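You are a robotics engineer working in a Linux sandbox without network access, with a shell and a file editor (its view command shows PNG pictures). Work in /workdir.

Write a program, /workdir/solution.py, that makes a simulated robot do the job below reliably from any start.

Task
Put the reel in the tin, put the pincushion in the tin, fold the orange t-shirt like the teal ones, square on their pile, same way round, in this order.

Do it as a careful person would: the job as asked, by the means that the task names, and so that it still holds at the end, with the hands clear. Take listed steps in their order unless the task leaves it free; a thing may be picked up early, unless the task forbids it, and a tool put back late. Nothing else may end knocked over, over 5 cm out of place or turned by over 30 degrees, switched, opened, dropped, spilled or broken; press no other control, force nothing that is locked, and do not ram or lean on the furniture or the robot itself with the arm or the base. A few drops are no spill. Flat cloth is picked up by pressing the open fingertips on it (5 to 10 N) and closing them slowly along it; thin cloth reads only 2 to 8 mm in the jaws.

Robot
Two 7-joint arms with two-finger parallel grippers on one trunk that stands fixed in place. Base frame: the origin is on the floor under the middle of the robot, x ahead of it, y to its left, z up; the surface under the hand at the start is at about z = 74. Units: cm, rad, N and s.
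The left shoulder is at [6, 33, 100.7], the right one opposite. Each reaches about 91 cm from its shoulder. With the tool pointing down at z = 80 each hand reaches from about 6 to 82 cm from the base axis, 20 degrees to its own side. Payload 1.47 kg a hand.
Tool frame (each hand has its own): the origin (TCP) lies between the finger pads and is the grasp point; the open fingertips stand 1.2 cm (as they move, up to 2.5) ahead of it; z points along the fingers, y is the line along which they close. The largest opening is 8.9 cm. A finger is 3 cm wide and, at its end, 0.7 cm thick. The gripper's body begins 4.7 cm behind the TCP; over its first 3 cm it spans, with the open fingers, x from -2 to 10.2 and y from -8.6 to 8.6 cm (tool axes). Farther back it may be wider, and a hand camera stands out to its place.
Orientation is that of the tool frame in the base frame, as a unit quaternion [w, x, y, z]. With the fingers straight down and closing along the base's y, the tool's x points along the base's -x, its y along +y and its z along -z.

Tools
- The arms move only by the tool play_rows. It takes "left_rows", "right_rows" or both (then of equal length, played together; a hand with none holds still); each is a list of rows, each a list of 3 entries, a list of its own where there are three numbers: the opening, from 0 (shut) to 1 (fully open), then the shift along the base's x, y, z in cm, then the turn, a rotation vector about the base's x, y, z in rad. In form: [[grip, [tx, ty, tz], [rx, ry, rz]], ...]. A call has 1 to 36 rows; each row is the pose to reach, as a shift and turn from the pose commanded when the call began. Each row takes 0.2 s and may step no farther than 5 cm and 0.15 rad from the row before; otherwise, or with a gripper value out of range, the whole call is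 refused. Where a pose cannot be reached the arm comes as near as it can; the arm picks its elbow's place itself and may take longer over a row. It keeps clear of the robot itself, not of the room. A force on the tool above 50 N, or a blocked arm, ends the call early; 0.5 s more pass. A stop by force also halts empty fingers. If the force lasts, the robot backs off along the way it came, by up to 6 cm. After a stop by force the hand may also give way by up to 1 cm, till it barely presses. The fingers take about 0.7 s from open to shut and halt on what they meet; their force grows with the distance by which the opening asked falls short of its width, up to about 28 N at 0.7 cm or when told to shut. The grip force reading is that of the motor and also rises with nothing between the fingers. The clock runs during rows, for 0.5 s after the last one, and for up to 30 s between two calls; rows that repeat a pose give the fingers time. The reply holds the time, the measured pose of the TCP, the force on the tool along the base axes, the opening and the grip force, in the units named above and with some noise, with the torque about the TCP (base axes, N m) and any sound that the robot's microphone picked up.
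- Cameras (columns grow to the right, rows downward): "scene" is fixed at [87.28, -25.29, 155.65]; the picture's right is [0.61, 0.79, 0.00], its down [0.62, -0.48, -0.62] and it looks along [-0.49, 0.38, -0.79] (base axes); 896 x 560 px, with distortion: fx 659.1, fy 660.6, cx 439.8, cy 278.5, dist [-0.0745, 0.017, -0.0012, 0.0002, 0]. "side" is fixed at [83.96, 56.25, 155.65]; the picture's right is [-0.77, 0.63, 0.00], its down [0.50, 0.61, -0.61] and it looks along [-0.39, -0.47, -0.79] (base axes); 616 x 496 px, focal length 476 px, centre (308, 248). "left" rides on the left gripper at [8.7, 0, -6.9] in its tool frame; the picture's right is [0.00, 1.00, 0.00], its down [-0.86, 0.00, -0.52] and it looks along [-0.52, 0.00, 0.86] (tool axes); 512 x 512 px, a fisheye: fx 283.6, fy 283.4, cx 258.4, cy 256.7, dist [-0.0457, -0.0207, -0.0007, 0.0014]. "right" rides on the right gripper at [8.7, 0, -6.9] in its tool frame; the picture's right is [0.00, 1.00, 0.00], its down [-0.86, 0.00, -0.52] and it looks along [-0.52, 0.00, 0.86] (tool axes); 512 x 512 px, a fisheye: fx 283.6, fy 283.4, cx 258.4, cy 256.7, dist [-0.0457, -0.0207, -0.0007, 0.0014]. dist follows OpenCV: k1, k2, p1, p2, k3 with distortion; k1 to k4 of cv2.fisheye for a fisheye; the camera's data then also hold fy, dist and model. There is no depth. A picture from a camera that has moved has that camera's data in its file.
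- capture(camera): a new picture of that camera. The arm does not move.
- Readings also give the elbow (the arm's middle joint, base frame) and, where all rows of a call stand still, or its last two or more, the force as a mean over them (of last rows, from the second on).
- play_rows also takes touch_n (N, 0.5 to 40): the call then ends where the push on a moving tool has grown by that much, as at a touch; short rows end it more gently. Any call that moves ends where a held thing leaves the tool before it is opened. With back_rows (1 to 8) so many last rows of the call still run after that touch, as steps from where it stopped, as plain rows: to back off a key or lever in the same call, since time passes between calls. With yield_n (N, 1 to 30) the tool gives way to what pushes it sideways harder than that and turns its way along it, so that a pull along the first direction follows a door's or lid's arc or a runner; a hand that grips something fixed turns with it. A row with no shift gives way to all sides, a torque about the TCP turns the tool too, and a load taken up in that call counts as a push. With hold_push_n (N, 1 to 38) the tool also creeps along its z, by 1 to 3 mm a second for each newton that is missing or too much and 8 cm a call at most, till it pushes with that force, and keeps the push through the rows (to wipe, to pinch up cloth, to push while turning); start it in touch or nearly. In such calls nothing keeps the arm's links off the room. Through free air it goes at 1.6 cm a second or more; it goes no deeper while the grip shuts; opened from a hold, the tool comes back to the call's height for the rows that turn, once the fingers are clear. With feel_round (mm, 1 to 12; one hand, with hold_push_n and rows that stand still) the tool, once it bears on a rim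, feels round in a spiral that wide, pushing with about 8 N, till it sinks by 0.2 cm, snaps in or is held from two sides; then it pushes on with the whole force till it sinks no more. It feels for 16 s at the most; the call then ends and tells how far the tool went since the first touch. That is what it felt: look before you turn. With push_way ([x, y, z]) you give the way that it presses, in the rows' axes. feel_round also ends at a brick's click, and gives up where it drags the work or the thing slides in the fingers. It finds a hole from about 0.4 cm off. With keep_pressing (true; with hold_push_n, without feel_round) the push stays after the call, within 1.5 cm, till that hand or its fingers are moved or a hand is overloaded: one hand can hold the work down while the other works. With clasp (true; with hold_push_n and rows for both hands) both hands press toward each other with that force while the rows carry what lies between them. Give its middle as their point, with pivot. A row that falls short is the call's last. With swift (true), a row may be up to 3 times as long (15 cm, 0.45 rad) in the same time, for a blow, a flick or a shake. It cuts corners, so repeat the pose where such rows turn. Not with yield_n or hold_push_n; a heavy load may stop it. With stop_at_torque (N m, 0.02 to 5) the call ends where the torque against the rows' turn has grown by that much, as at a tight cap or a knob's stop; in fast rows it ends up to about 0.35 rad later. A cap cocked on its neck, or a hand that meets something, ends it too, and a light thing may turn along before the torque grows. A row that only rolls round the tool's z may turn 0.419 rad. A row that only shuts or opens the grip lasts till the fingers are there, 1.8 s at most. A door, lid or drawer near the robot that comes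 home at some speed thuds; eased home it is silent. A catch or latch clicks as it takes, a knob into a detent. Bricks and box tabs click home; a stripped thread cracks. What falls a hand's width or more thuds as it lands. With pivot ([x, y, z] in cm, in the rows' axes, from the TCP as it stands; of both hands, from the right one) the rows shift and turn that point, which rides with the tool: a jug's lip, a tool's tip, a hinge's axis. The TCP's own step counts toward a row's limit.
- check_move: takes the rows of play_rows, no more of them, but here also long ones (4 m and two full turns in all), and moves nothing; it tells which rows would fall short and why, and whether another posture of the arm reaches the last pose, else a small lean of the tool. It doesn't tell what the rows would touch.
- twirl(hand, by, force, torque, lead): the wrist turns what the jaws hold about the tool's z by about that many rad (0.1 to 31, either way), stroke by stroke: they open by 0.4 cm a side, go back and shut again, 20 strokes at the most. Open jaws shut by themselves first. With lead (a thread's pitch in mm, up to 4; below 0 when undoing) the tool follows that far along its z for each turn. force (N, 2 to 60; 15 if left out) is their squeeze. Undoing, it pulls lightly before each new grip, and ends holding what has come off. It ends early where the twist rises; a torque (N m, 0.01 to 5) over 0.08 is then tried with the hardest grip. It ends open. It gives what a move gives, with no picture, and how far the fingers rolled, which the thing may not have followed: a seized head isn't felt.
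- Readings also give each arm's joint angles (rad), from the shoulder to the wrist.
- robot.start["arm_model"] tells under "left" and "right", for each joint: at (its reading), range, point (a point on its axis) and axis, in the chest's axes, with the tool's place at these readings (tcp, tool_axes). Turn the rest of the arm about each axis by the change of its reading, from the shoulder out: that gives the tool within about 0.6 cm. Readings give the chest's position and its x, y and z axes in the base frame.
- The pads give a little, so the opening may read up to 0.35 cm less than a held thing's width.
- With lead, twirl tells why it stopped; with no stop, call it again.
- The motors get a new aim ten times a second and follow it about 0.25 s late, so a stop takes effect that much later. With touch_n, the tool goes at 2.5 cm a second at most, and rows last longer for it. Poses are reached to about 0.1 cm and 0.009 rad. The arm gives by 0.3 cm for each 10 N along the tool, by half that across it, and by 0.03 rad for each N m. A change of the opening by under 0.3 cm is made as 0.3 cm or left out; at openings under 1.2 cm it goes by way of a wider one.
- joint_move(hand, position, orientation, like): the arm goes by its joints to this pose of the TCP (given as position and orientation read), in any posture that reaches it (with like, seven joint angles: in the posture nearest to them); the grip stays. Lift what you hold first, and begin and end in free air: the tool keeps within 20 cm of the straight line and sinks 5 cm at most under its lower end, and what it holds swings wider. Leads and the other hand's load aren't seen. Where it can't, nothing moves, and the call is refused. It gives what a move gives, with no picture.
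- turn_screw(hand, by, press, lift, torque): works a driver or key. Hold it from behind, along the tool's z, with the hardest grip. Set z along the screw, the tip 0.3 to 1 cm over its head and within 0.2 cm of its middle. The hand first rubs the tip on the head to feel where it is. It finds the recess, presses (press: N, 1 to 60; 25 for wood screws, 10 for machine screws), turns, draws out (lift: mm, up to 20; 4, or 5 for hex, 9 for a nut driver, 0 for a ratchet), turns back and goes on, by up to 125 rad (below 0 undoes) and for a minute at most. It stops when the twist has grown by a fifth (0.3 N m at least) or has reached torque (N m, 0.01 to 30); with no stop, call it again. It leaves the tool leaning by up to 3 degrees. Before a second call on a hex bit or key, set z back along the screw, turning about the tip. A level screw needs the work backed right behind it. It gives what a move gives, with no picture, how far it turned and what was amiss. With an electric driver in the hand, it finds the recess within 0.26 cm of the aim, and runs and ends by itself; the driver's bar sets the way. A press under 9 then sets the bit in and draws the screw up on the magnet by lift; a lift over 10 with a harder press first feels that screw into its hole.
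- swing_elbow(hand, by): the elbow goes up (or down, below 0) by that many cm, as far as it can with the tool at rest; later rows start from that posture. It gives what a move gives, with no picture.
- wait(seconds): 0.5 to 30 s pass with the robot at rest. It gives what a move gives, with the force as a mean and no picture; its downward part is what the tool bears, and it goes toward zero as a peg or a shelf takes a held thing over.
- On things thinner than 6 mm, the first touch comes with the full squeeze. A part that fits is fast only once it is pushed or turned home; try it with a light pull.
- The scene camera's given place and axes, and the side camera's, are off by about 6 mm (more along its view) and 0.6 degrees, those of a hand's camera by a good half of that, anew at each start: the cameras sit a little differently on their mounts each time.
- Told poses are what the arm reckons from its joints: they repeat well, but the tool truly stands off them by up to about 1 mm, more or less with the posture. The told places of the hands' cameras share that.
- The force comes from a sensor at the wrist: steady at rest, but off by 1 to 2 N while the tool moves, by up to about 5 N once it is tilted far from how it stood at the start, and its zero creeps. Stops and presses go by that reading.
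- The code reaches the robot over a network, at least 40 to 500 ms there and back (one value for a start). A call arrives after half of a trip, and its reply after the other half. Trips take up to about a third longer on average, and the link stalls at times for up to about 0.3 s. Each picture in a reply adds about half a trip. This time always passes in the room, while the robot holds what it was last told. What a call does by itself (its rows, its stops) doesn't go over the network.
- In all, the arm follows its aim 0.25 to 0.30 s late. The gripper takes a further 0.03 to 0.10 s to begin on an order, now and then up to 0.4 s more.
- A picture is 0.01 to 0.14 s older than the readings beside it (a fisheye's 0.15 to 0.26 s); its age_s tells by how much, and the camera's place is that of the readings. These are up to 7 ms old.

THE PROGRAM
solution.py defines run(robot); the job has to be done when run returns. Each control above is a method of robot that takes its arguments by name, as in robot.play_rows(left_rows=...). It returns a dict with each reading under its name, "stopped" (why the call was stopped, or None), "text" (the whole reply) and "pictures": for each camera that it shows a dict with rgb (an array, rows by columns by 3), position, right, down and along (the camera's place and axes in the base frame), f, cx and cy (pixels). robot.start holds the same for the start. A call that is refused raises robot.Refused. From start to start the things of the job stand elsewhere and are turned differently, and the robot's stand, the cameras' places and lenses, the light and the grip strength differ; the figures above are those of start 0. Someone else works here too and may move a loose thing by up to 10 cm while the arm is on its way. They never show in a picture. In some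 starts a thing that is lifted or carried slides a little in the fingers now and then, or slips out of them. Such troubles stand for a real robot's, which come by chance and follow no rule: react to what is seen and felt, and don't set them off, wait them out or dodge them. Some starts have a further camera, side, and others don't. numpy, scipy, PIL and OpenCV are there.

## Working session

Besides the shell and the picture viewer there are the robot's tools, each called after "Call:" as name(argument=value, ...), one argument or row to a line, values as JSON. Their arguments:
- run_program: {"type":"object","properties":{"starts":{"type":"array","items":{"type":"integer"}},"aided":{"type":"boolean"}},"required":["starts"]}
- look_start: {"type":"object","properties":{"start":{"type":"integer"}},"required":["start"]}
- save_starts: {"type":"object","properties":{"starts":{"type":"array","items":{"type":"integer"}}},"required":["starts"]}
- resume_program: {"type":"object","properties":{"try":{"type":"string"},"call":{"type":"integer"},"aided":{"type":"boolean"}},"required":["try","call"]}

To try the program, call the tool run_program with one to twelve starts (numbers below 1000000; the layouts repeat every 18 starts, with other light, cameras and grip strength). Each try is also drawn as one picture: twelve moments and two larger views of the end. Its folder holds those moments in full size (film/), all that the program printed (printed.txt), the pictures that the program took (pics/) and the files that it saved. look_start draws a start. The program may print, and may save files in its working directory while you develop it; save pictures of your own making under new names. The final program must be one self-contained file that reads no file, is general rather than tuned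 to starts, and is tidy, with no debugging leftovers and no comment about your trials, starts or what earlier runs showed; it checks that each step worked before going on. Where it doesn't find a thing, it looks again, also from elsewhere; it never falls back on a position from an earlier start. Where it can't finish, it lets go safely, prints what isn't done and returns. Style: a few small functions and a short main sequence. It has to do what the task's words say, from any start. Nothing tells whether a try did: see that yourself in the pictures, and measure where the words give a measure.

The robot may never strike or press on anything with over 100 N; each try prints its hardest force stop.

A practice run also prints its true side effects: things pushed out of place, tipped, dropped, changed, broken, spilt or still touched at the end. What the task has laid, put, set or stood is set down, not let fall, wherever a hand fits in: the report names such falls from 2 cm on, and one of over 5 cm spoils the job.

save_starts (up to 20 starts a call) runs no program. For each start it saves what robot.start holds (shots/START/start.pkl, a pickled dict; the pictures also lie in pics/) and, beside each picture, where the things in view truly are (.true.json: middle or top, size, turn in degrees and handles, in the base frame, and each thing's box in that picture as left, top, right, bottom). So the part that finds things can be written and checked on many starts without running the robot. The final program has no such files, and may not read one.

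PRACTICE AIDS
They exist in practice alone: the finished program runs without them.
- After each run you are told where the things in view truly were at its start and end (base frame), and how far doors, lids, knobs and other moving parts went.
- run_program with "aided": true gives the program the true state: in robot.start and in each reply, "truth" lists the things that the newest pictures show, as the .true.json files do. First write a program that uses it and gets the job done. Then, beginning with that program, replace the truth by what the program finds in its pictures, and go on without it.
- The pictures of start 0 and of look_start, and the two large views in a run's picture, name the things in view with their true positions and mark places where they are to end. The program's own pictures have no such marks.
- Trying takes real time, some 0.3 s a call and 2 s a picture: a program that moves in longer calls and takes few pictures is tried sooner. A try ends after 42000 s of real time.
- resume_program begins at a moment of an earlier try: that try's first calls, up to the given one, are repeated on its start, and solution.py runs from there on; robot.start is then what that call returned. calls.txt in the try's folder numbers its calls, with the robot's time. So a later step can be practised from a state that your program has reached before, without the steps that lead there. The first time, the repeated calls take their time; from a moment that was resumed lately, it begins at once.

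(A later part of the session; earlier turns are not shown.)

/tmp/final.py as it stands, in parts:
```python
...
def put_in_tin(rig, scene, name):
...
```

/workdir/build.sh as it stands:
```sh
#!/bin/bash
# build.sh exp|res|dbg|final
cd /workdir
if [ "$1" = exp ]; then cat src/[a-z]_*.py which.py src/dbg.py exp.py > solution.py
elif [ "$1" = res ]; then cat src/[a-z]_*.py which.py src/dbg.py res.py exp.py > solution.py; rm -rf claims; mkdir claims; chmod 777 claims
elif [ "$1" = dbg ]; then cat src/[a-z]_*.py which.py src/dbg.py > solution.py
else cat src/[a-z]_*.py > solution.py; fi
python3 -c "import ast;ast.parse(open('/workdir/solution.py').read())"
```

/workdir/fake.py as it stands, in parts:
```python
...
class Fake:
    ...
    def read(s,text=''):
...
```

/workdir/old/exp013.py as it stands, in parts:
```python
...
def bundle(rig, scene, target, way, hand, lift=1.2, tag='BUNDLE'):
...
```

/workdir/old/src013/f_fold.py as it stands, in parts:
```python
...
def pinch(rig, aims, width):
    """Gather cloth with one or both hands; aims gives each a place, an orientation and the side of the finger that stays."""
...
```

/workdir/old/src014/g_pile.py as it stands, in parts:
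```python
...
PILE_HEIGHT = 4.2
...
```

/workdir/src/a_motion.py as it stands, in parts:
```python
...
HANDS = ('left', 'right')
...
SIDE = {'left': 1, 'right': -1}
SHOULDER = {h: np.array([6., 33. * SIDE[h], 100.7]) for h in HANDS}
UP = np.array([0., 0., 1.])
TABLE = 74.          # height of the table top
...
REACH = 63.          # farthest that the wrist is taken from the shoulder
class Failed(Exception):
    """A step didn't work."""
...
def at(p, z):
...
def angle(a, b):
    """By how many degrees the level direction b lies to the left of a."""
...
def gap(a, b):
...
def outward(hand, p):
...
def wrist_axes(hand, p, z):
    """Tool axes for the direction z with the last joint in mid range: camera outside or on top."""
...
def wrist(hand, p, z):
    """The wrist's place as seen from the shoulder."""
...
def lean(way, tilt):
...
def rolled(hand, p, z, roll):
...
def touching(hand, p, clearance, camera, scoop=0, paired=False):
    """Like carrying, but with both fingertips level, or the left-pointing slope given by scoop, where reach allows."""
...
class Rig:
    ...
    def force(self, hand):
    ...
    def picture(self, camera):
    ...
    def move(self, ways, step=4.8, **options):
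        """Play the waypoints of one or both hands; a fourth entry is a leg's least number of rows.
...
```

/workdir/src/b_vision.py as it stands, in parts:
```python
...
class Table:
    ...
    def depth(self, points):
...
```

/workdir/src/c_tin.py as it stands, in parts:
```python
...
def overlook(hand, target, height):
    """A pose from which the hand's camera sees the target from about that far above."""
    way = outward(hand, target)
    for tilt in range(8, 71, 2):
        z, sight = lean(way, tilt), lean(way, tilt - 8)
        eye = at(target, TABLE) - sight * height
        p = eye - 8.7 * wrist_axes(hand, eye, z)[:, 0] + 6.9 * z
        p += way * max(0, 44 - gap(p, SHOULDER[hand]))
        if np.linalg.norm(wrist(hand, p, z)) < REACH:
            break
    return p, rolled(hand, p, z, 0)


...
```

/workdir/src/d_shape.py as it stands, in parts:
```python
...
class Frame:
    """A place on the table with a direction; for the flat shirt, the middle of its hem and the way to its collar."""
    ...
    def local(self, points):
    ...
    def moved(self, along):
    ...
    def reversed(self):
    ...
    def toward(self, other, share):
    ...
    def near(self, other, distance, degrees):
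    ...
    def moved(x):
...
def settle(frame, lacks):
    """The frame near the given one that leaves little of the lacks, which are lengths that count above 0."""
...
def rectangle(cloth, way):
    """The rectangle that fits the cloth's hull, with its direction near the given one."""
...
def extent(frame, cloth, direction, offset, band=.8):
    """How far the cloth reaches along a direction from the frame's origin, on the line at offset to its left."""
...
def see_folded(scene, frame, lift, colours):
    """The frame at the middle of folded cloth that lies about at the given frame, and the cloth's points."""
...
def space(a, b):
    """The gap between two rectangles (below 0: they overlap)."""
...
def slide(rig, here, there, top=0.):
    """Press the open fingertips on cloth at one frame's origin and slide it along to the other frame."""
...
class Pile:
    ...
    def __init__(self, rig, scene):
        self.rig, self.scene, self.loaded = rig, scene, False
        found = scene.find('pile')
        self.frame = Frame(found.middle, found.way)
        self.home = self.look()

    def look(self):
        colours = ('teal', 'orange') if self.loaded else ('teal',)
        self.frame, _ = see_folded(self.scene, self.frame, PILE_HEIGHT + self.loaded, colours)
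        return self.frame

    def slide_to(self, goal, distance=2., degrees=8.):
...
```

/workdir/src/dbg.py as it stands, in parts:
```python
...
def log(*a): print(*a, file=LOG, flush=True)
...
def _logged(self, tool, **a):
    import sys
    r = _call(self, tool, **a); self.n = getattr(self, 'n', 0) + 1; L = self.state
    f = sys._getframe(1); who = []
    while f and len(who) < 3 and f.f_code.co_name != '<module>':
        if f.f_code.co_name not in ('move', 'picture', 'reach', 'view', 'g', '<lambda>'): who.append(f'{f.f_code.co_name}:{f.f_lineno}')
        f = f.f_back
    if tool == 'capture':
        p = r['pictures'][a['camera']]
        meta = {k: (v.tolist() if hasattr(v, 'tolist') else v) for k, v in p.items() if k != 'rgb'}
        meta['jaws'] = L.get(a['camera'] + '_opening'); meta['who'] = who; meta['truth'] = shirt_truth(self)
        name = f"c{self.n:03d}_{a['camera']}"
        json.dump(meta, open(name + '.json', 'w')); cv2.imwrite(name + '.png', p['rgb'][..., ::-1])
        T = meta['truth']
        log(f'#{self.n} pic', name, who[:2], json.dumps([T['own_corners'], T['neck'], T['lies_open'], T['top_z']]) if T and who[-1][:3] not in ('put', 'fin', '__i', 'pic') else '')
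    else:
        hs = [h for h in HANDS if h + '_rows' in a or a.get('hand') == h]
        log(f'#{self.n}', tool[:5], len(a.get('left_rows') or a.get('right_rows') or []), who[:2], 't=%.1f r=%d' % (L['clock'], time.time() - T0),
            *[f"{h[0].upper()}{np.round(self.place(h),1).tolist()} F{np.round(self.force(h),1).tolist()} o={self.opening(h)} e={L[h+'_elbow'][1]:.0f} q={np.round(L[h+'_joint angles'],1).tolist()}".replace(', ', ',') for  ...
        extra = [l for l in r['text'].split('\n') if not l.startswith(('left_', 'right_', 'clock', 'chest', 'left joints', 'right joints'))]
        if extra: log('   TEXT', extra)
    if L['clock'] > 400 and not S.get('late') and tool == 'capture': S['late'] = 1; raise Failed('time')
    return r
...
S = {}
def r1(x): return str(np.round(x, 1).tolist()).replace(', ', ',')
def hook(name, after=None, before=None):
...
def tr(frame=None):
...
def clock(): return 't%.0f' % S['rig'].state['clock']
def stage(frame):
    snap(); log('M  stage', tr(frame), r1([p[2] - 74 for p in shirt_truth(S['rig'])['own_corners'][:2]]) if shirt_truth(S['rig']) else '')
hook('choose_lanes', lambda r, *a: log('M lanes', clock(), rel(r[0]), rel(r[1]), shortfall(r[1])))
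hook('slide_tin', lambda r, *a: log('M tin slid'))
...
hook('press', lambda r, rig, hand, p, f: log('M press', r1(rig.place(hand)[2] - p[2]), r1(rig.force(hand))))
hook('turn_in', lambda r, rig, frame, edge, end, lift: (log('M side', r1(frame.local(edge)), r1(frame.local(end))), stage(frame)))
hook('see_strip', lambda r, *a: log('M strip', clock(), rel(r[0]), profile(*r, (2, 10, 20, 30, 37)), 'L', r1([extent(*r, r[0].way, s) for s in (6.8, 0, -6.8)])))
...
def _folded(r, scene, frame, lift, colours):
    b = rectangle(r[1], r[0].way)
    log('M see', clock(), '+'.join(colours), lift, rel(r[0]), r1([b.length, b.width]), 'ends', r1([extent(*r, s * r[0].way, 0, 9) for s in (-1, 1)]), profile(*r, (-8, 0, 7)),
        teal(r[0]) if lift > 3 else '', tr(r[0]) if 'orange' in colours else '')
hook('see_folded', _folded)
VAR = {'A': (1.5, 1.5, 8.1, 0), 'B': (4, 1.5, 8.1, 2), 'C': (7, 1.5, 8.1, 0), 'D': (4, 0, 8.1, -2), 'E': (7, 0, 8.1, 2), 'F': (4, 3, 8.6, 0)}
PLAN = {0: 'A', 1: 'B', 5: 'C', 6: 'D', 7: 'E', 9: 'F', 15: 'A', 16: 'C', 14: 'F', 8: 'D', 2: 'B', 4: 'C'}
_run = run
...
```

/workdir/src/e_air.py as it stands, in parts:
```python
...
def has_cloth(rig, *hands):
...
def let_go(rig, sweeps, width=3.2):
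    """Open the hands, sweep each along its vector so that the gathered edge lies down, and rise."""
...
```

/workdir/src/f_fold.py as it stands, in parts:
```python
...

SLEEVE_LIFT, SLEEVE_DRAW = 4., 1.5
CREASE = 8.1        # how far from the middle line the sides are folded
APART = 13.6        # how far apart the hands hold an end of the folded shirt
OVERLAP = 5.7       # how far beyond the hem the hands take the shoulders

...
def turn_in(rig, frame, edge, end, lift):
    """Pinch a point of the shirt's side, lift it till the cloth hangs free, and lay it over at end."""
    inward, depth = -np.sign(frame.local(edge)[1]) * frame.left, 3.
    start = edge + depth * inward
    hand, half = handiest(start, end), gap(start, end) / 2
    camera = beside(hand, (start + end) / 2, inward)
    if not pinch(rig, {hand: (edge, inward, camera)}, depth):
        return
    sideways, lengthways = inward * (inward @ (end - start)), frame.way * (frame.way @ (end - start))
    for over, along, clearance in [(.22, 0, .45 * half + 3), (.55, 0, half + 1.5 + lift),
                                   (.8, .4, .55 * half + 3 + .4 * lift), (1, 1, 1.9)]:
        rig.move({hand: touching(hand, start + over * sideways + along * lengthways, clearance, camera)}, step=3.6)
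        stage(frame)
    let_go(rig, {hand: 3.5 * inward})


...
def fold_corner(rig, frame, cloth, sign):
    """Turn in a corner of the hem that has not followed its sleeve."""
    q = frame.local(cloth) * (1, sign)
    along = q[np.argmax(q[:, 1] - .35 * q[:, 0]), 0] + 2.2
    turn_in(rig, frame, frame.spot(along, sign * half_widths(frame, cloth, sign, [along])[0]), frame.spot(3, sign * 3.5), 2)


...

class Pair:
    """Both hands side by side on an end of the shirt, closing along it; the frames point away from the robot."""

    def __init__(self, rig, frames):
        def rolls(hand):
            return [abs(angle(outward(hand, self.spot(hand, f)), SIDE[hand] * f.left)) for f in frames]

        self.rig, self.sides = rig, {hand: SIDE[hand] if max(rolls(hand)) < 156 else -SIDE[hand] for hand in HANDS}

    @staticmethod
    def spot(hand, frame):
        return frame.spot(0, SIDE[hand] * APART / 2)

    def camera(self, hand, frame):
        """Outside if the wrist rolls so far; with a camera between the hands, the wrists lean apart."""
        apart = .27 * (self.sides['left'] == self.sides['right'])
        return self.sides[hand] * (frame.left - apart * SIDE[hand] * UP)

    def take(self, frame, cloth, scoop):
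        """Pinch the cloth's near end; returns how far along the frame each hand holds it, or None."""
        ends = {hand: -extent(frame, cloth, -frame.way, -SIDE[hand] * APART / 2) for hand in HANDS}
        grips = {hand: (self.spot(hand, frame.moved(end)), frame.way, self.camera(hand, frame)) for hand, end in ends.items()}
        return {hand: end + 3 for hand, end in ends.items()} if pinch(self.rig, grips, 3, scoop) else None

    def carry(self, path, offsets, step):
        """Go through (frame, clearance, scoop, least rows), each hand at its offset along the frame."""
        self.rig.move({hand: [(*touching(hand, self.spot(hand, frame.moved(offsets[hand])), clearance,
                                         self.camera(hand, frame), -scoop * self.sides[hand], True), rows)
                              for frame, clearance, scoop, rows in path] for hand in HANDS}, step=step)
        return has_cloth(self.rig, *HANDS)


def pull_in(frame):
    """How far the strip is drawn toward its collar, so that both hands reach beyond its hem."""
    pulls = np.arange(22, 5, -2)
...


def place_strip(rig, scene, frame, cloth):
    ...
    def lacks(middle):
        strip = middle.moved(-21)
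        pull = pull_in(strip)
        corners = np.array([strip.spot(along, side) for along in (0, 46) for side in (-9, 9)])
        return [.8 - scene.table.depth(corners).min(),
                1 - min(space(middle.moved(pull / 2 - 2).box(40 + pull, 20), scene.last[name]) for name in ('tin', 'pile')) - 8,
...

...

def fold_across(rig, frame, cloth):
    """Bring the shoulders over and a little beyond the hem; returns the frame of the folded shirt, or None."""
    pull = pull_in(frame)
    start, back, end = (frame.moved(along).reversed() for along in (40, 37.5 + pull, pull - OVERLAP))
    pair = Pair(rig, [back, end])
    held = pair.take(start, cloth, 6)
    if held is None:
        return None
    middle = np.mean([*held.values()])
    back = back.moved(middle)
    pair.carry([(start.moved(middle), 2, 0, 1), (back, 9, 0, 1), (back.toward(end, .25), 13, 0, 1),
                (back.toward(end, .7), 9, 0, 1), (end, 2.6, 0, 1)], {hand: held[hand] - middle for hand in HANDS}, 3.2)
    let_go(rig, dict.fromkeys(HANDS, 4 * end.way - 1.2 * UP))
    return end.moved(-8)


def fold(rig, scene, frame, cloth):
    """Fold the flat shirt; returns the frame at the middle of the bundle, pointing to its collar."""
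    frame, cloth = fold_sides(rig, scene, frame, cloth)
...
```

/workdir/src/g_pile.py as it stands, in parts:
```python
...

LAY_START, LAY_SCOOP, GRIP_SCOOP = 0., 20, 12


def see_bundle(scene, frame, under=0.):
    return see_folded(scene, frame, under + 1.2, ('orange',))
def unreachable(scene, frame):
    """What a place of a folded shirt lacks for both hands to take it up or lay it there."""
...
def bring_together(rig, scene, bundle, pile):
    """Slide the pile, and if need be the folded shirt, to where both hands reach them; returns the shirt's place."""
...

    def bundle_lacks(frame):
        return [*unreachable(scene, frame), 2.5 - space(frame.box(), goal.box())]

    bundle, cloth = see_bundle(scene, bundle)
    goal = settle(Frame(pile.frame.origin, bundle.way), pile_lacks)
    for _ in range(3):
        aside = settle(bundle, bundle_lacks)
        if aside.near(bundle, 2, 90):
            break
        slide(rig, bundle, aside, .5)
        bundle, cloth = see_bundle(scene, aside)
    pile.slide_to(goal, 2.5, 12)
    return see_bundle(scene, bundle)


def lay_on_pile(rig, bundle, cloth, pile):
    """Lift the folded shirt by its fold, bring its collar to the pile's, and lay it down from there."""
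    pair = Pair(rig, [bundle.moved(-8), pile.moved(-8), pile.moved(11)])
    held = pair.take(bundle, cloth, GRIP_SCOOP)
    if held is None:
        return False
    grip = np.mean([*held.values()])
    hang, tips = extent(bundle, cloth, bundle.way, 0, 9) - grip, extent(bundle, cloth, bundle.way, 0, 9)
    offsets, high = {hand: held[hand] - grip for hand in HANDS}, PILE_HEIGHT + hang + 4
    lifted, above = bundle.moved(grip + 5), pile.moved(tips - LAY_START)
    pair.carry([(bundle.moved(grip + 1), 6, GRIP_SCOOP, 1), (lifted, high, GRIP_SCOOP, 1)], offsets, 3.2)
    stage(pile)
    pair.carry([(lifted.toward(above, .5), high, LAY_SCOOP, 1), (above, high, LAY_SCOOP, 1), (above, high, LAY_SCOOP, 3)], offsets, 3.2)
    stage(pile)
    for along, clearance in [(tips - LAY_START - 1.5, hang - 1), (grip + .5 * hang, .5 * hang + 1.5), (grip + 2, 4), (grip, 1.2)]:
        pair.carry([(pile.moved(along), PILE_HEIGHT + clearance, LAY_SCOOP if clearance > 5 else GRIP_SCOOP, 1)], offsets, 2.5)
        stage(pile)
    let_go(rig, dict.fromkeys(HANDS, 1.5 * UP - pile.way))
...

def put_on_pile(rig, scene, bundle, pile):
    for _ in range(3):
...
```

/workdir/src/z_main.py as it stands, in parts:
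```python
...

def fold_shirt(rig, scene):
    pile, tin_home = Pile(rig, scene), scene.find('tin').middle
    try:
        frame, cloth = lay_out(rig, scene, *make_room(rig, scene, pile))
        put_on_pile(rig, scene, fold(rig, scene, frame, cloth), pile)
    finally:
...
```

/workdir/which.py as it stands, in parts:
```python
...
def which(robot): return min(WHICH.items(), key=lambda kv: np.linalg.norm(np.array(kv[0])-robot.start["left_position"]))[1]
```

```bash
cd /workdir; python3 - <<'E'
p='src/f_fold.py';s=open(p).read()
s=s.replace('''SLEEVE_LIFT, SLEEVE_DRAW = 4., 1.5
CREASE = 8.1 ''','''SLEEVE_LIFT, SLEEVE_DRAW, CORNER_LIFT, PEAK, LANDING, SINK = 1., 1., 2., 18., 3.4, .8
CREASE = 8.5 ''').replace("OVERLAP = 5.7 ","OVERLAP = 2.5 ")
s=s.replace('''    for over, along, clearance in [(.22, 0, .45 * half + 3), (.55, 0, half + 1.5 + lift),
                                   (.8, .4, .55 * half + 3 + .4 * lift), (1, 1, 1.9)]:
        rig.move({hand: touching(hand, start + over * sideways + along * lengthways, clearance, camera)}, step=3.6)
        stage(frame)
''','''    arc = [(.22, 0, .45 * half + 3), (.55, 0, half + 1.5 + lift), (.8, .4, .55 * half + 3 + .4 * lift), (1, 1, 1.9)]
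    rig.move({hand: [touching(hand, start + over * sideways + along * lengthways, clearance, camera)
                     for over, along, clearance in arc]}, step=3)
''')
s=s.replace("frame.spot(3, sign * 3.5), 2)","frame.spot(3, sign * 3), CORNER_LIFT)")
a=s.index("class Pair:");b=s.index("def pull_in")
s=s[:a]+'''class Pair:
    """Both hands side by side on an end of the shirt, closing along it; the frames point away from the robot.

    A hand's camera is on its outer side if the wrist rolls so far. The wrists lean apart, the more if it doesn't.
    """

    def __init__(self, rig, frames):
        self.rig, self.sides, self.held = rig, {}, {}
        for hand in HANDS:
            roll = max(abs(angle(outward(hand, f.spot(0, SIDE[hand] * APART / 2)), SIDE[hand] * f.left)) for f in frames)
            self.sides[hand] = SIDE[hand] if roll < 156 else -SIDE[hand]
        self.lean = .1 if self.sides == SIDE else .36

    def camera(self, hand, frame):
        return self.sides[hand] * (frame.left - self.lean * SIDE[hand] * UP)

    def take(self, frame, cloth, scoop):
        """Pinch the cloth's near end; returns how far along the frame the hands hold it, or None."""
        side = APART / 2 - 3.5 * self.lean
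        ends = {hand: -extent(frame, cloth, -frame.way, -SIDE[hand] * APART / 2) for hand in HANDS}
        middle = np.mean([*ends.values()])
        self.held = {hand: (end - middle, SIDE[hand] * (side - .2)) for hand, end in ends.items()}
        grips = {hand: (frame.spot(end, SIDE[hand] * side), frame.way, self.camera(hand, frame)) for hand, end in ends.items()}
        return middle + 3 if pinch(self.rig, grips, 3, scoop) else None

    def carry(self, path, step):
        """Take what the hands hold through (frame, clearance, scoop, least rows); returns whether they kept it."""
        self.rig.move({hand: [(*touching(hand, frame.spot(*self.held[hand]), clearance, self.camera(hand, frame),
                                         -scoop * self.sides[hand], True), rows)
                              for frame, clearance, scoop, rows in path] for hand in HANDS}, step=step)
        return has_cloth(self.rig, *HANDS)


'''+s[b:]
s=s.replace('''for along in (0, 46) for side''','''for along in (0, 44) for side''').replace("return [.8 - scene.table.depth(corners).min(),","return [5.3 - scene.table.depth(corners).min(),")
a=s.index("def fold_across");b=s.index("def fold(rig")
s=s[:a]+'''def fold_across(rig, frame, cloth):
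    """Draw the strip nearer and bring its shoulders over its hem; returns the frame of the folded shirt, or None."""
    pull = pull_in(frame)
    end = frame.moved(pull - OVERLAP).reversed()
    pair = Pair(rig, [end.moved(-42), end])
    grip = pair.take(end, cloth, 6)
    if grip is None:
        return None
    back = grip - pull
    pair.carry([(end.moved(along), clearance, 0, 1) for along, clearance in
                [(grip, 2), (back, 3), (.8 * back, .6 * PEAK), (.5 * back, PEAK), (.22 * back, .5 * PEAK + LANDING), (0, LANDING)]], 3.2)
    let_go(rig, dict.fromkeys(HANDS, 4 * end.way - SINK * UP))
    return end.moved(-8)


'''+s[b:]
open(p,'w').write(s)
p='src/g_pile.py';s=open(p).read()
s=s.replace("LAY_START, LAY_SCOOP, GRIP_SCOOP = 0., 20, 12\n\n\n","")
a=s.index("def lay_on_pile");b=s.index("def put_on_pile")
s=s[:a]+'''def lay_on_pile(rig, bundle, cloth, pile):
    """Lift the folded shirt by its fold, bring its collar to the pile's, and lay it down from there."""
    pair = Pair(rig, [bundle.moved(-8), pile.moved(-8), pile.moved(11)])
    grip = pair.take(bundle, cloth, 12)
    if grip is None:
        return False
    hang, end = extent(bundle, cloth, bundle.way, 0, 9) - grip, pile.moved(grip - 1.3)
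    lifted, above, high = bundle.moved(grip + 5), end.moved(hang), PILE_HEIGHT + hang + 4
    pair.carry([(bundle.moved(grip + 1), 6, 12, 1), (lifted, high, 12, 1), (lifted.toward(above, .5), high, 20, 1),
                (above, high, 20, 1), (above, high, 20, 3)], 3.2)
    pair.carry([(end.moved(along), PILE_HEIGHT + clearance, scoop, 1) for along, clearance, scoop in
                [(hang - 1.5, hang - 1, 20), (.5 * hang, .5 * hang + 1.5, 20), (2, 4, 12), (0, 1.2, 12)]], 2.5)
    let_go(rig, dict.fromkeys(HANDS, 1.5 * UP - pile.way))
    return True


'''+s[b:]
open(p,'w').write(s)
p='src/dbg.py';s=open(p).read()
s=s.replace("L['clock'] > 400","L['clock'] > 470")
a=s.index("def stage");b=s.index("hook('choose_lanes'")
s=s[:a]+'''_carry = Pair.carry
def _split(self, path, step):
    if len(path) != 6: return _carry(self, path, step)
    end = path[-1][0]
    for k, part in enumerate((path[:2], path[2:4], path[4:5], path[5:])):
        r = _carry(self, part, step); S['rig'].picture('left' if k % 2 else 'right'); log('M  stage', k, r1(end.local(part[-1][0].origin)), tr(end), r1([S['rig'].force(h)[2] for h in HANDS]))
    S['end'] = end; log('M end', r1(end.origin), r1(end.way * 100))
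    return r
Pair.carry = _split
'''+s[b:]
s=s.replace("(log('M side', r1(frame.local(edge)), r1(frame.local(end))), stage(frame)))","log('M side', r1(frame.local(edge)), r1(frame.local(end))))")
s=s.replace("tr(r[0]) if 'orange' in colours else '')","tr(r[0]) if 'orange' in colours else '')\n    if 'end' in S and lift < 3: log('M  stage', 4, tr(S.pop('end')))")
a=s.index("VAR = ")
s=s[:a]+'''VAR = {0: (0, 0, 2, 18, 3.4, .8, 2.5), 1: (1.5, 0, .5, 20.5, 3.4, .8, 2.5), 5: (-1, 1.5, 2, 18, 4.2, 1.2, 2.5), 6: (0, 1.5, .5, 20.5, 4.2, .6, 4),
       7: (1.5, 1.5, 2, 18, 3.4, 0, 4), 9: (-1, 0, .5, 15.5, 3.4, .8, 4), 15: (0, 1.5, 2, 20.5, 3.4, .8, 1), 16: (0, 0, .5, 22.5, 3.4, .8, 2.5),
       3: (1.5, 0, 2, 20.5, 4.2, 1.2, 2.5), 11: (0, 1.5, 2, 18, 3.4, .8, 2.5), 2: (-1, 0, 2, 20.5, 3.4, .8, 2.5), 4: (0, 0, .5, 18, 4.2, 1.2, 4)}
_run = run
def run(robot):
    global SLEEVE_LIFT, SLEEVE_DRAW, CORNER_LIFT, PEAK, LANDING, SINK, OVERLAP
    v = VAR.get(which(robot), VAR[0]); SLEEVE_LIFT, SLEEVE_DRAW, CORNER_LIFT, PEAK, LANDING, SINK, OVERLAP = v; log('M var', which(robot), v)
    _run(robot)
'''
open(p,'w').write(s)
E
./build.sh dbg; (D=b python3 dry.py 0 5 3 9 8 > /tmp/b.txt 2>&1 &) ; python3 dry.py 4 2 11 16; sleep 15; cat /tmp/b.txt
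```

```text
== 4
  lanes (s8 d46 a180) (s39 d23 a-90) short 0.0 pile (s-26 d37 a-26)
  tin [12. -2.]
  slide 0 (s7 d25 a-88) (s16 d16 a-103)
  across (s47 d24 a-103) pull 22 (s21 d18 a77)
  slide 0.5 (s22 d18 a77) (s27 d11 a73)
  slide 0.5 (s27 d11 a73) (s28 d10 a79)
  slide 0.5 (s28 d10 a79) (s30 d8 a89)
  slide 4.2 (s-26 d37 a-27) (s-2 d12 a61)
  lay (s30 d8 a89) (s-2 d12 a57) space 5.4 radii [72, 84, 79]
  slide 4.9 (s-1 d14 a53) (s-26 d37 a-27)
  slide 4.9 (s-24 d35 a-18) (s-26 d37 a-27)
  tin [-12.   2.]
  t 272
    #139 play_ 17 ['pinch:983', 'take:1310']  ['!! arms 1 L5 R3 row14']
    #140 play_ 3 ['pinch:985', 'take:1310']  ['!! arms 1 L5 R3 row0']
    #141 play_ 4 ['pinch:990', 'take:1310']  ['!! arms 1 L5 R3 row2']
    #142 play_ 21 ['carry:1314', '_split:1534']  ['!! arms 1 L5 R3 row5']
== 2
  lanes (s8 d46 a180) (s39 d26 a-90) short 0.0 pile (s-27 d36 a-33)
  tin [ 11. -10.]
  slide 0 (s7 d28 a-88) (s12 d20 a-103)
  across (s43 d28 a-103) pull 22 (s17 d22 a77)
  slide 0.5 (s17 d22 a77) (s21 d15 a62)
  slide 4.2 (s-27 d36 a-33) (s-9 d13 a52)
  lay (s21 d15 a63) (s-9 d13 a47) space 1.7 radii [71, 84, 78]
  slide 4.9 (s-6 d17 a40) (s-27 d36 a-33)
  slide 4.9 (s-24 d32 a-23) (s-27 d36 a-33)
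  tin [-11.  10.]
  t 253
    #117 play_ 19 ['pinch:983', 'take:1310']  ['!! arms 1 L5 R3 row16']
    #118 play_ 3 ['pinch:985', 'take:1310']  ['!! arms 1 L5 R3 row0']
    #119 play_ 4 ['pinch:990', 'take:1310']  ['!! arms 1 L5 R3 row2']
    #120 play_ 20 ['carry:1314', '_split:1534']  ['!! arms 1 L5 R3 row5']
    #121 play_ 15 ['carry:1314', '_split:1534']  ['!! arms 1 L5 R3 row14']
    #122 play_ 5 ['let_go:1003', 'lay_on_pile:1420']  ['!! arms 1 L5 R3 row1']
== 11
  lanes (s7 d46 a180) (s40 d26 a-90) short 0.0 pile (s-29 d31 a-11)
  tin [ 17. -10.]
  slide 0 (s8 d28 a-88) (s12 d21 a-102)
  across (s44 d28 a-101) pull 22 (s17 d22 a79)
  slide 0.5 (s17 d22 a79) (s20 d16 a62)
  slide 4.2 (s-29 d31 a-11) (s-10 d13 a50)
  lay (s20 d15 a63) (s-10 d13 a46) space 1.9 radii [71, 84, 78]
  slide 4.9 (s-7 d18 a39) (s-29 d31 a-11)
  slide 4.9 (s-27 d25 a-1) (s-29 d31 a-11)
  tin [-17.  10.]
  t 252
    #117 play_ 19 ['pinch:983', 'take:1310']  ['!! arms 1 L5 R3 row16']
    #118 play_ 3 ['pinch:985', 'take:1310']  ['!! arms 1 L5 R3 row0']
    #119 play_ 4 ['pinch:990', 'take:1310']  ['!! arms 1 L5 R3 row2']
    #120 play_ 20 ['carry:1314', '_split:1534']  ['!! arms 1 L5 R3 row5']
    #121 play_ 15 ['carry:1314', '_split:1534']  ['!! arms 1 L5 R3 row12']
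    #122 play_ 5 ['let_go:1003', 'lay_on_pile:1420']  ['!! arms 1 L5 R3 row1']
== 16
  lanes (s-4 d46 a180) (s-4 d46 a180) short 0.0 pile (s-38 d35 a-15)
  slide 0 (s-5 d34 a-178) (s-5 d37 a180)
  across (s-5 d49 a180) pull 16 (s-5 d28 a-0)
  slide 4.2 (s-38 d35 a-15) (s-28 d18 a8)
  lay (s-5 d28 a-0) (s-28 d18 a6) space 2.9 radii [64, 83, 71]
  slide 4.9 (s-28 d18 a6) (s-38 d35 a-14)
  t 209
    #105 play_ 15 ['carry:1314', '_split:1534']  ['!! left q3 0.1 q4 1.29 q5 0.2 q6 0.6 q7 2.7']
    #106 play_ 5 ['let_go:1003', 'lay_on_pile:1420']  ['!! left q3 0.0 q4 1.32 q5 0.2 q6 0.8 q7 2.7']
== 0
  lanes (s-1 d46 a180) (s-1 d46 a180) short 0.0 pile (s-37 d36 a34)
  slide 0 (s-2 d34 a-178) (s-2 d37 a180)
  across (s-2 d49 a-180) pull 14 (s-2 d30 a0)
  slide 4.2 (s-37 d36 a34) (s-25 d21 a10)
  lay (s-2 d30 a0) (s-25 d21 a11) space 2.7 radii [63, 83, 71]
  slide 4.9 (s-25 d21 a11) (s-37 d36 a34)
  t 188
    #99 play_ 15 ['carry:1314', '_split:1534']  ['!! left q3 0.1 q4 1.28 q5 0.2 q6 0.6 q7 2.7']
    #100 play_ 5 ['let_go:1003', 'lay_on_pile:1420']  ['!! left q3 0.1 q4 1.30 q5 0.1 q6 0.8 q7 2.7']
== 5
  lanes (s10 d46 a180) (s10 d46 a180) short 5.0 pile (s-22 d33 a11)
  tin [11.  0.]
  slide 0 (s9 d29 a-178) (s10 d38 a178)
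  across (s10 d49 a178) pull 22 (s11 d22 a-2)
  slide 4.2 (s-22 d33 a11) (s-14 d25 a17)
  lay (s11 d22 a-2) (s-14 d25 a17) space 3.0 radii [66, 83, 71]
  slide 4.9 (s-14 d25 a17) (s-22 d33 a11)
  tin [-11.   0.]
  t 209
== 3
  lanes (s31 d46 a180) (s31 d46 a180) short 12.5 pile (s-2 d32 a19)
  slide 4.2 (s-2 d32 a19) (s-22 d32 a-0)
  lanes (s13 d46 a180) (s13 d46 a180) short 2.0 pile (s-22 d31 a1)
  slide 0 (s13 d32 a-178) (s13 d37 a180)
  across (s13 d49 a180) pull 20 (s13 d23 a-0)
  slide 4.2 (s-22 d32 a1) (s-18 d27 a12)
  lay (s14 d23 a-0) (s-18 d27 a12) space 10.8 radii [65, 83, 70]
  slide 4.9 (s-18 d27 a12) (s-2 d32 a19)
  t 202
== 9
  lanes (s-6 d46 a180) (s-6 d46 a180) short 0.0 pile (s-42 d22 a24)
  slide 0 (s-7 d34 a-178) (s-7 d37 a180)
  across (s-7 d49 a-180) pull 18 (s-7 d27 a0)
  slide 4.2 (s-42 d22 a24) (s-31 d13 a3)
  lay (s-7 d27 a0) (s-31 d13 a4) space 5.0 radii [64, 83, 71]
  slide 4.9 (s-31 d13 a4) (s-42 d22 a24)
  t 208
    #105 play_ 15 ['carry:1314', '_split:1534']  ['!! left q3 0.1 q4 1.30 q5 0.3 q6 0.6 q7 2.7']
    #106 play_ 5 ['let_go:1003', 'lay_on_pile:1420']  ['!! left q3 0.1 q4 1.33 q5 0.1 q6 0.8 q7 2.7']
== 8
  lanes (s31 d46 a180) (s31 d46 a180) short 17.0 pile (s-4 d30 a33)
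  slide 4.2 (s-4 d30 a33) (s-24 d30 a-0)
  lanes (s12 d46 a180) (s12 d46 a180) short 6.5 pile (s-24 d30 a2)
  slide 0 (s11 d27 a-178) (s12 d37 a179)
  across (s12 d49 a180) pull 22 (s12 d22 a-0)
  slide 4.2 (s-24 d30 a2) (s-18 d22 a14)
  lay (s12 d22 a-0) (s-18 d22 a13) space 9.4 radii [67, 83, 71]
  slide 4.9 (s-18 d22 a13) (s-4 d30 a33)
  t 202
```

```bash
cd /workdir; python3 - <<'E'
p='src/g_pile.py';s=open(p).read()
a=s.index("    def bundle_lacks");b=s.index("    pile.slide_to(goal, 2.5, 12)")
s=s[:a]+'''    def bundle_lacks(frame):
        fingers = np.array([frame.spot(-14, side * APART / 2) for side in (1, -1)])
        return [*unreachable(scene, frame), 2.5 - space(frame.box(), goal.box()), 3.5 - scene.table.depth(fingers).min()]

    bundle, _ = see_bundle(scene, bundle)
    goal = settle(Frame(pile.frame.origin, bundle.way), pile_lacks)
    aside = settle(bundle, bundle_lacks)
    for _ in range(3):
        if max(bundle_lacks(bundle)) < 1.5 or bundle.near(aside, 2, 10):
            break
        slide(rig, bundle, aside, .5)
        bundle, _ = see_bundle(scene, aside)
'''+s[b:]
a=s.index("def put_on_pile")
s=s[:a]+'''def misfit(frame, cloth, under):
    """The largest distance between an edge of the cloth and that of the cloth under it."""
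    top, below = frame.local(cloth), frame.local(under)
    return np.abs([top.min(0) - below.min(0), top.max(0) - below.max(0)]).max()


def put_on_pile(rig, scene, bundle, pile):
    for _ in range(3):
        bundle, cloth = bring_together(rig, scene, bundle, pile)
        box = rectangle(cloth, bundle.way)
        if box.length > 30 or box.width > 27:
            raise Failed('the shirt did not stay folded')
        if lay_on_pile(rig, bundle, cloth, pile.frame):
            pile.loaded = True
            if misfit(pile.frame, see_bundle(scene, pile.frame, PILE_HEIGHT)[1], pile.cloth) > 2.8:
                raise Failed('the shirt does not lie square on the pile')
            return
    raise Failed('the folded shirt could not be gripped')
'''
open(p,'w').write(s)
p='src/d_shape.py';s=open(p).read()
s=s.replace("self.frame, _ = see_folded(self.scene","self.frame, self.cloth = see_folded(self.scene").replace("self.frame = Frame(found.middle, found.way)","self.frame, self.cloth = Frame(found.middle, found.way), None")
open(p,'w').write(s)
p='src/z_main.py';s=open(p).read()
s=s.replace('''        fold_shirt(rig, scene)
''','''        fold_shirt(rig, scene)
        to_do = ['see that the reel and the pincushion are still in the tin']
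        for name in ('reel', 'pincushion'):
            put_in_tin(rig, scene, name)
''')
open(p,'w').write(s)
p='src/dbg.py';s=open(p).read()
s=s.replace("hook('see_folded', _folded)","hook('see_folded', _folded)\nhook('misfit', lambda r, f, c, u: log('M misfit', r1(r), r1(f.local(c).min(0) - f.local(u).min(0)), r1(f.local(c).max(0) - f.local(u).max(0))))\nhook('pick', lambda r, rig, sc, name, hand: log('M pick', name, hand, r))")
open(p,'w').write(s)
E
./build.sh dbg; (D=b python3 dry.py 0 8 > /tmp/b.txt 2>&1 &) ; python3 dry.py 4 2 | grep -v '!!'; sleep 5; grep -v '!!' /tmp/b.txt
```

```text
== 4
  lanes (s8 d46 a180) (s39 d23 a-90) short 0.0 pile (s-26 d37 a-26)
  tin [12. -2.]
  slide 0 (s7 d25 a-88) (s16 d16 a-103)
  across (s47 d24 a-103) pull 22 (s21 d18 a77)
  slide 0.5 (s22 d18 a77) (s27 d11 a86)
  slide 4.2 (s-26 d37 a-27) (s-2 d12 a61)
  lay (s27 d11 a86) (s-2 d12 a57) space 2.1 radii [74, 84, 79]
  slide 4.9 (s-1 d14 a53) (s-26 d37 a-27)
  slide 4.9 (s-24 d35 a-18) (s-26 d37 a-27)
  tin [-12.   2.]
  t 250
== 2
  lanes (s8 d46 a180) (s39 d26 a-90) short 0.0 pile (s-27 d36 a-33)
  tin [ 11. -10.]
  slide 0 (s7 d28 a-88) (s12 d20 a-103)
  across (s43 d28 a-103) pull 22 (s17 d22 a77)
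  slide 0.5 (s17 d22 a77) (s20 d15 a65)
  slide 4.2 (s-27 d36 a-33) (s-9 d13 a52)
  lay (s20 d15 a65) (s-9 d13 a47) space 1.7 radii [72, 84, 78]
  slide 4.9 (s-6 d17 a40) (s-27 d36 a-33)
  slide 4.9 (s-24 d32 a-23) (s-27 d36 a-33)
  tin [-11.  10.]
Not done: fold the shirt onto the pile (the shirt does not lie square on the pile).
  t 253
== 0
  lanes (s-1 d46 a180) (s-1 d46 a180) short 0.0 pile (s-37 d36 a34)
  slide 0 (s-2 d34 a-178) (s-2 d37 a180)
  across (s-2 d49 a-180) pull 14 (s-2 d30 a0)
  slide 4.2 (s-37 d36 a34) (s-25 d21 a10)
  lay (s-2 d30 a0) (s-25 d21 a11) space 2.7 radii [63, 83, 71]
  slide 4.9 (s-25 d21 a11) (s-37 d36 a34)
  t 188
== 8
  lanes (s31 d46 a180) (s31 d46 a180) short 17.0 pile (s-4 d30 a33)
  slide 4.2 (s-4 d30 a33) (s-24 d30 a-0)
  lanes (s12 d46 a180) (s12 d46 a180) short 6.5 pile (s-24 d30 a2)
  slide 0 (s11 d27 a-178) (s12 d37 a179)
  across (s12 d49 a180) pull 22 (s12 d22 a-0)
  slide 4.2 (s-24 d30 a2) (s-18 d22 a14)
  lay (s12 d22 a-0) (s-18 d22 a13) space 9.4 radii [67, 83, 71]
  slide 4.9 (s-18 d22 a13) (s-4 d30 a33)
  t 202
```

```bash
cd /workdir; V=1 python3 dry.py 2 | grep 'M see\|misfit' | cut -c1-200
```

```text
     M see t9 teal 4.2 (s-27.0 d35.6 a-33) [23.0,19.1] ends [11.5,11.6] [9.6,9.6,9.5] [9.5,9.5,9.5] []
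     M see t159 orange 1.2 (s16.6 d21.7 a77) [22.3,19.4] ends [11.2,11.3] [9.9,9.7,9.6] [9.9,9.8,9.6]  None
     M see t171 orange 1.2 (s19.9 d15.5 a66) [22.3,19.4] ends [11.1,11.3] [9.9,9.7,9.6] [9.9,9.7,9.6]  None
     M see t173 teal 4.2 (s-27.0 d35.6 a-33) [23.0,19.0] ends [11.6,11.6] [9.5,9.6,9.6] [9.5,9.5,9.5] []
     M see t188 teal 4.2 (s-8.9 d13.3 a47) [22.9,18.9] ends [11.7,11.6] [9.3,9.4,9.5] [9.6,9.6,9.4] []
     M see t189 orange 1.2 (s19.9 d15.5 a65) [22.3,19.5] ends [11.1,11.3] [9.9,9.7,9.6] [10.0,9.7,9.5]  None
     M see t212 orange 5.4 (s-6.6 d17.2 a40) [14.0,19.3] ends [9.7,7.7] [-2.6,11.1,5.1] [9.7,8.4,7.3] [] None
     M misfit 5.0 [5.0,-0.1] [-0.3,0.1]
     M see t213 teal+orange 5.2 (s-6.5 d17.3 a40) [14.6,19.2] ends [10.1,8.0] [-2.0,11.1,6.6] [9.6,8.4,7.4] [] None
     M see t226 teal+orange 5.2 (s-23.7 d32.0 a-23) [22.4,19.4] ends [11.2,11.4] [10.0,9.7,9.6] [9.9,9.7,9.5] [] None
     M see t237 teal+orange 5.2 (s-27.0 d35.6 a-33) [22.6,19.5] ends [11.4,11.4] [9.9,9.8,9.6] [9.9,9.8,9.6] [] None
```

```bash
cd /workdir; python3 - <<'E'
p='src/c_tin.py';s=open(p).read()
a=s.index("    for tilt in range(8, 71, 2):");b=s.index("    return p, rolled(hand, p, z, 0)")
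s=s[:a]+'''    for tilt in range(8, 71, 2) if gap(target, SHOULDER[hand]) > 53 else range(8, -25, -2):
        z, sight = lean(way, tilt), lean(way, tilt - 8)
        eye = at(target, TABLE) - sight * height
        p = eye - 8.7 * wrist_axes(hand, eye, z)[:, 0] + 6.9 * z
        cramp = max(0, 33 - wrist(hand, p, z) @ way)
        p += way * cramp
        if cramp < 1 and np.linalg.norm(wrist(hand, p, z)) < REACH:
            break
'''+s[b:]
open(p,'w').write(s)
E
./build.sh dbg; python3 - <<'E'
import glob,numpy as np
G={};exec(''.join(open(f).read() for f in sorted(glob.glob('/workdir/src/[a-z]_*.py'))),G)
for h in (30,40,48):
  for g in (20,28,35,42,48,52,54,60,70,85):
    p,t=G['overlook']('right',np.array([6+g,-33,74.]),h);z=t.apply([0,0,1]);tilt=np.degrees(np.arctan2(z[0],-z[2]))
    print(h,g,p.round(),round(tilt),np.round(G['elbow_up']('right',p,tilt),1)[[1,3,5]],round(np.linalg.norm(G['wrist']('right',p,z))),end=' | ')
  print()
E
(D=b python3 dry.py 11 8 > /tmp/b.txt 2>&1 &) ; python3 dry.py 4 2 | grep -v 'arms 1'; sleep 5; grep -v 'arms 1' /tmp/b.txt
```

```text
30 20 [ 36. -33.  97.] -24 [-0.2  2.2  1.5] 39 | 30 28 [ 38. -33.  97.] -20 [-0.2  2.2  1.5] 40 | 30 35 [ 41. -33.  97.] -12 [-0.2  2.2  1.3] 40 | 30 42 [ 45. -33.  97.] -4 [-0.2  2.2  1.2] 40 | 30 48 [ 48. -33.  96.] 4 [-0.2  2.3  1. ] 39 | 30 52 [ 50. -33.  96.] 8 [-0.2  2.3  0.9] 38 | 30 54 [ 52. -33.  96.] 8 [-0.1  2.2  0.9] 40 | 30 60 [ 58. -33.  96.] 8 [0.1 2.  0.9] 45 | 30 70 [ 68. -33.  96.] 8 [0.4 1.5 1. ] 55 | 30 85 [ 80. -33.  95.] 16 [0.8 1.  1.1] 62 | 
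40 20 [ 36. -33. 105.] -24 [-0.2  2.   1.8] 45 | 40 28 [ 40. -33. 106.] -16 [-0.2  2.   1.7] 46 | 40 35 [ 43. -33. 107.] -8 [-0.2  2.   1.5] 46 | 40 42 [ 46. -33. 107.] -2 [-0.2  2.   1.4] 46 | 40 48 [ 49. -33. 106.] 4 [-0.2  2.   1.3] 45 | 40 52 [ 50. -33. 106.] 8 [-0.2  2.1  1.2] 44 | 40 54 [ 52. -33. 106.] 8 [-0.2  2.   1.2] 46 | 40 60 [ 58. -33. 106.] 8 [0.  1.8 1.2] 50 | 40 70 [ 68. -33. 106.] 8 [0.4 1.3 1.3] 59 | 40 85 [ 78. -33. 104.] 18 [0.7 1.  1.2] 62 | 
48 20 [ 38. -33. 113.] -20 [-0.2  1.8  1.9] 51 | 48 28 [ 41. -33. 114.] -12 [-0.2  1.7  1.8] 51 | 48 35 [ 44. -33. 115.] -6 [-0.2  1.7  1.7] 51 | 48 42 [ 47. -33. 115.] 0 [-0.2  1.7  1.6] 51 | 48 48 [ 49. -33. 114.] 4 [-0.2  1.8  1.5] 51 | 48 52 [ 50. -33. 114.] 8 [-0.2  1.8  1.4] 50 | 48 54 [ 52. -33. 114.] 8 [-0.1  1.7  1.4] 51 | 48 60 [ 58. -33. 114.] 8 [0.1 1.5 1.4] 55 | 48 70 [ 67. -33. 114.] 10 [0.4 1.1 1.5] 61 | 48 85 [ 75. -33. 111.] 20 [0.5 1.  1.3] 62 | 
== 4
  lanes (s8 d46 a180) (s39 d23 a-90) short 0.0 pile (s-26 d37 a-26)
  tin [12. -2.]
  slide 0 (s7 d25 a-88) (s16 d16 a-103)
  across (s47 d24 a-103) pull 22 (s21 d18 a77)
  slide 0.5 (s22 d18 a77) (s27 d11 a86)
  slide 4.2 (s-26 d37 a-27) (s-2 d12 a61)
  lay (s27 d11 a86) (s-2 d12 a57) space 2.1 radii [74, 84, 79]
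  slide 4.9 (s-2 d12 a57) (s-26 d37 a-27)
  tin [-12.   2.]
  t 240
== 2
  lanes (s8 d46 a180) (s39 d26 a-90) short 0.0 pile (s-27 d36 a-33)
  tin [ 11. -10.]
  slide 0 (s7 d28 a-88) (s12 d20 a-103)
  across (s43 d28 a-103) pull 22 (s17 d22 a77)
  slide 0.5 (s17 d22 a77) (s20 d15 a65)
  slide 4.2 (s-27 d36 a-33) (s-9 d13 a52)
  lay (s20 d15 a65) (s-9 d13 a48) space 1.9 radii [72, 84, 78]
  slide 4.9 (s-9 d13 a48) (s-27 d36 a-33)
  tin [-11.  10.]
  t 242
== 11
  lanes (s7 d46 a180) (s40 d26 a-90) short 0.0 pile (s-29 d31 a-11)
  tin [ 17. -10.]
  slide 0 (s8 d28 a-88) (s13 d21 a-102)
  across (s44 d28 a-101) pull 22 (s17 d22 a79)
  slide 0.5 (s18 d22 a79) (s20 d16 a64)
  slide 4.2 (s-29 d31 a-11) (s-9 d13 a49)
  lay (s20 d16 a64) (s-9 d13 a46) space 2.2 radii [71, 84, 77]
  slide 4.9 (s-9 d13 a46) (s-29 d31 a-11)
  tin [-17.  10.]
  t 240
== 8
  lanes (s31 d46 a180) (s31 d46 a180) short 17.0 pile (s-4 d30 a33)
  slide 4.2 (s-4 d30 a33) (s-24 d30 a-0)
  lanes (s12 d46 a180) (s12 d46 a180) short 6.5 pile (s-24 d30 a2)
  slide 0 (s11 d27 a-178) (s12 d37 a179)
  across (s12 d49 a180) pull 22 (s12 d22 a-0)
  slide 4.2 (s-24 d30 a2) (s-18 d22 a14)
  lay (s12 d22 a-0) (s-18 d22 a13) space 9.4 radii [67, 83, 71]
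  slide 4.9 (s-18 d22 a13) (s-4 d30 a33)
  t 202
```

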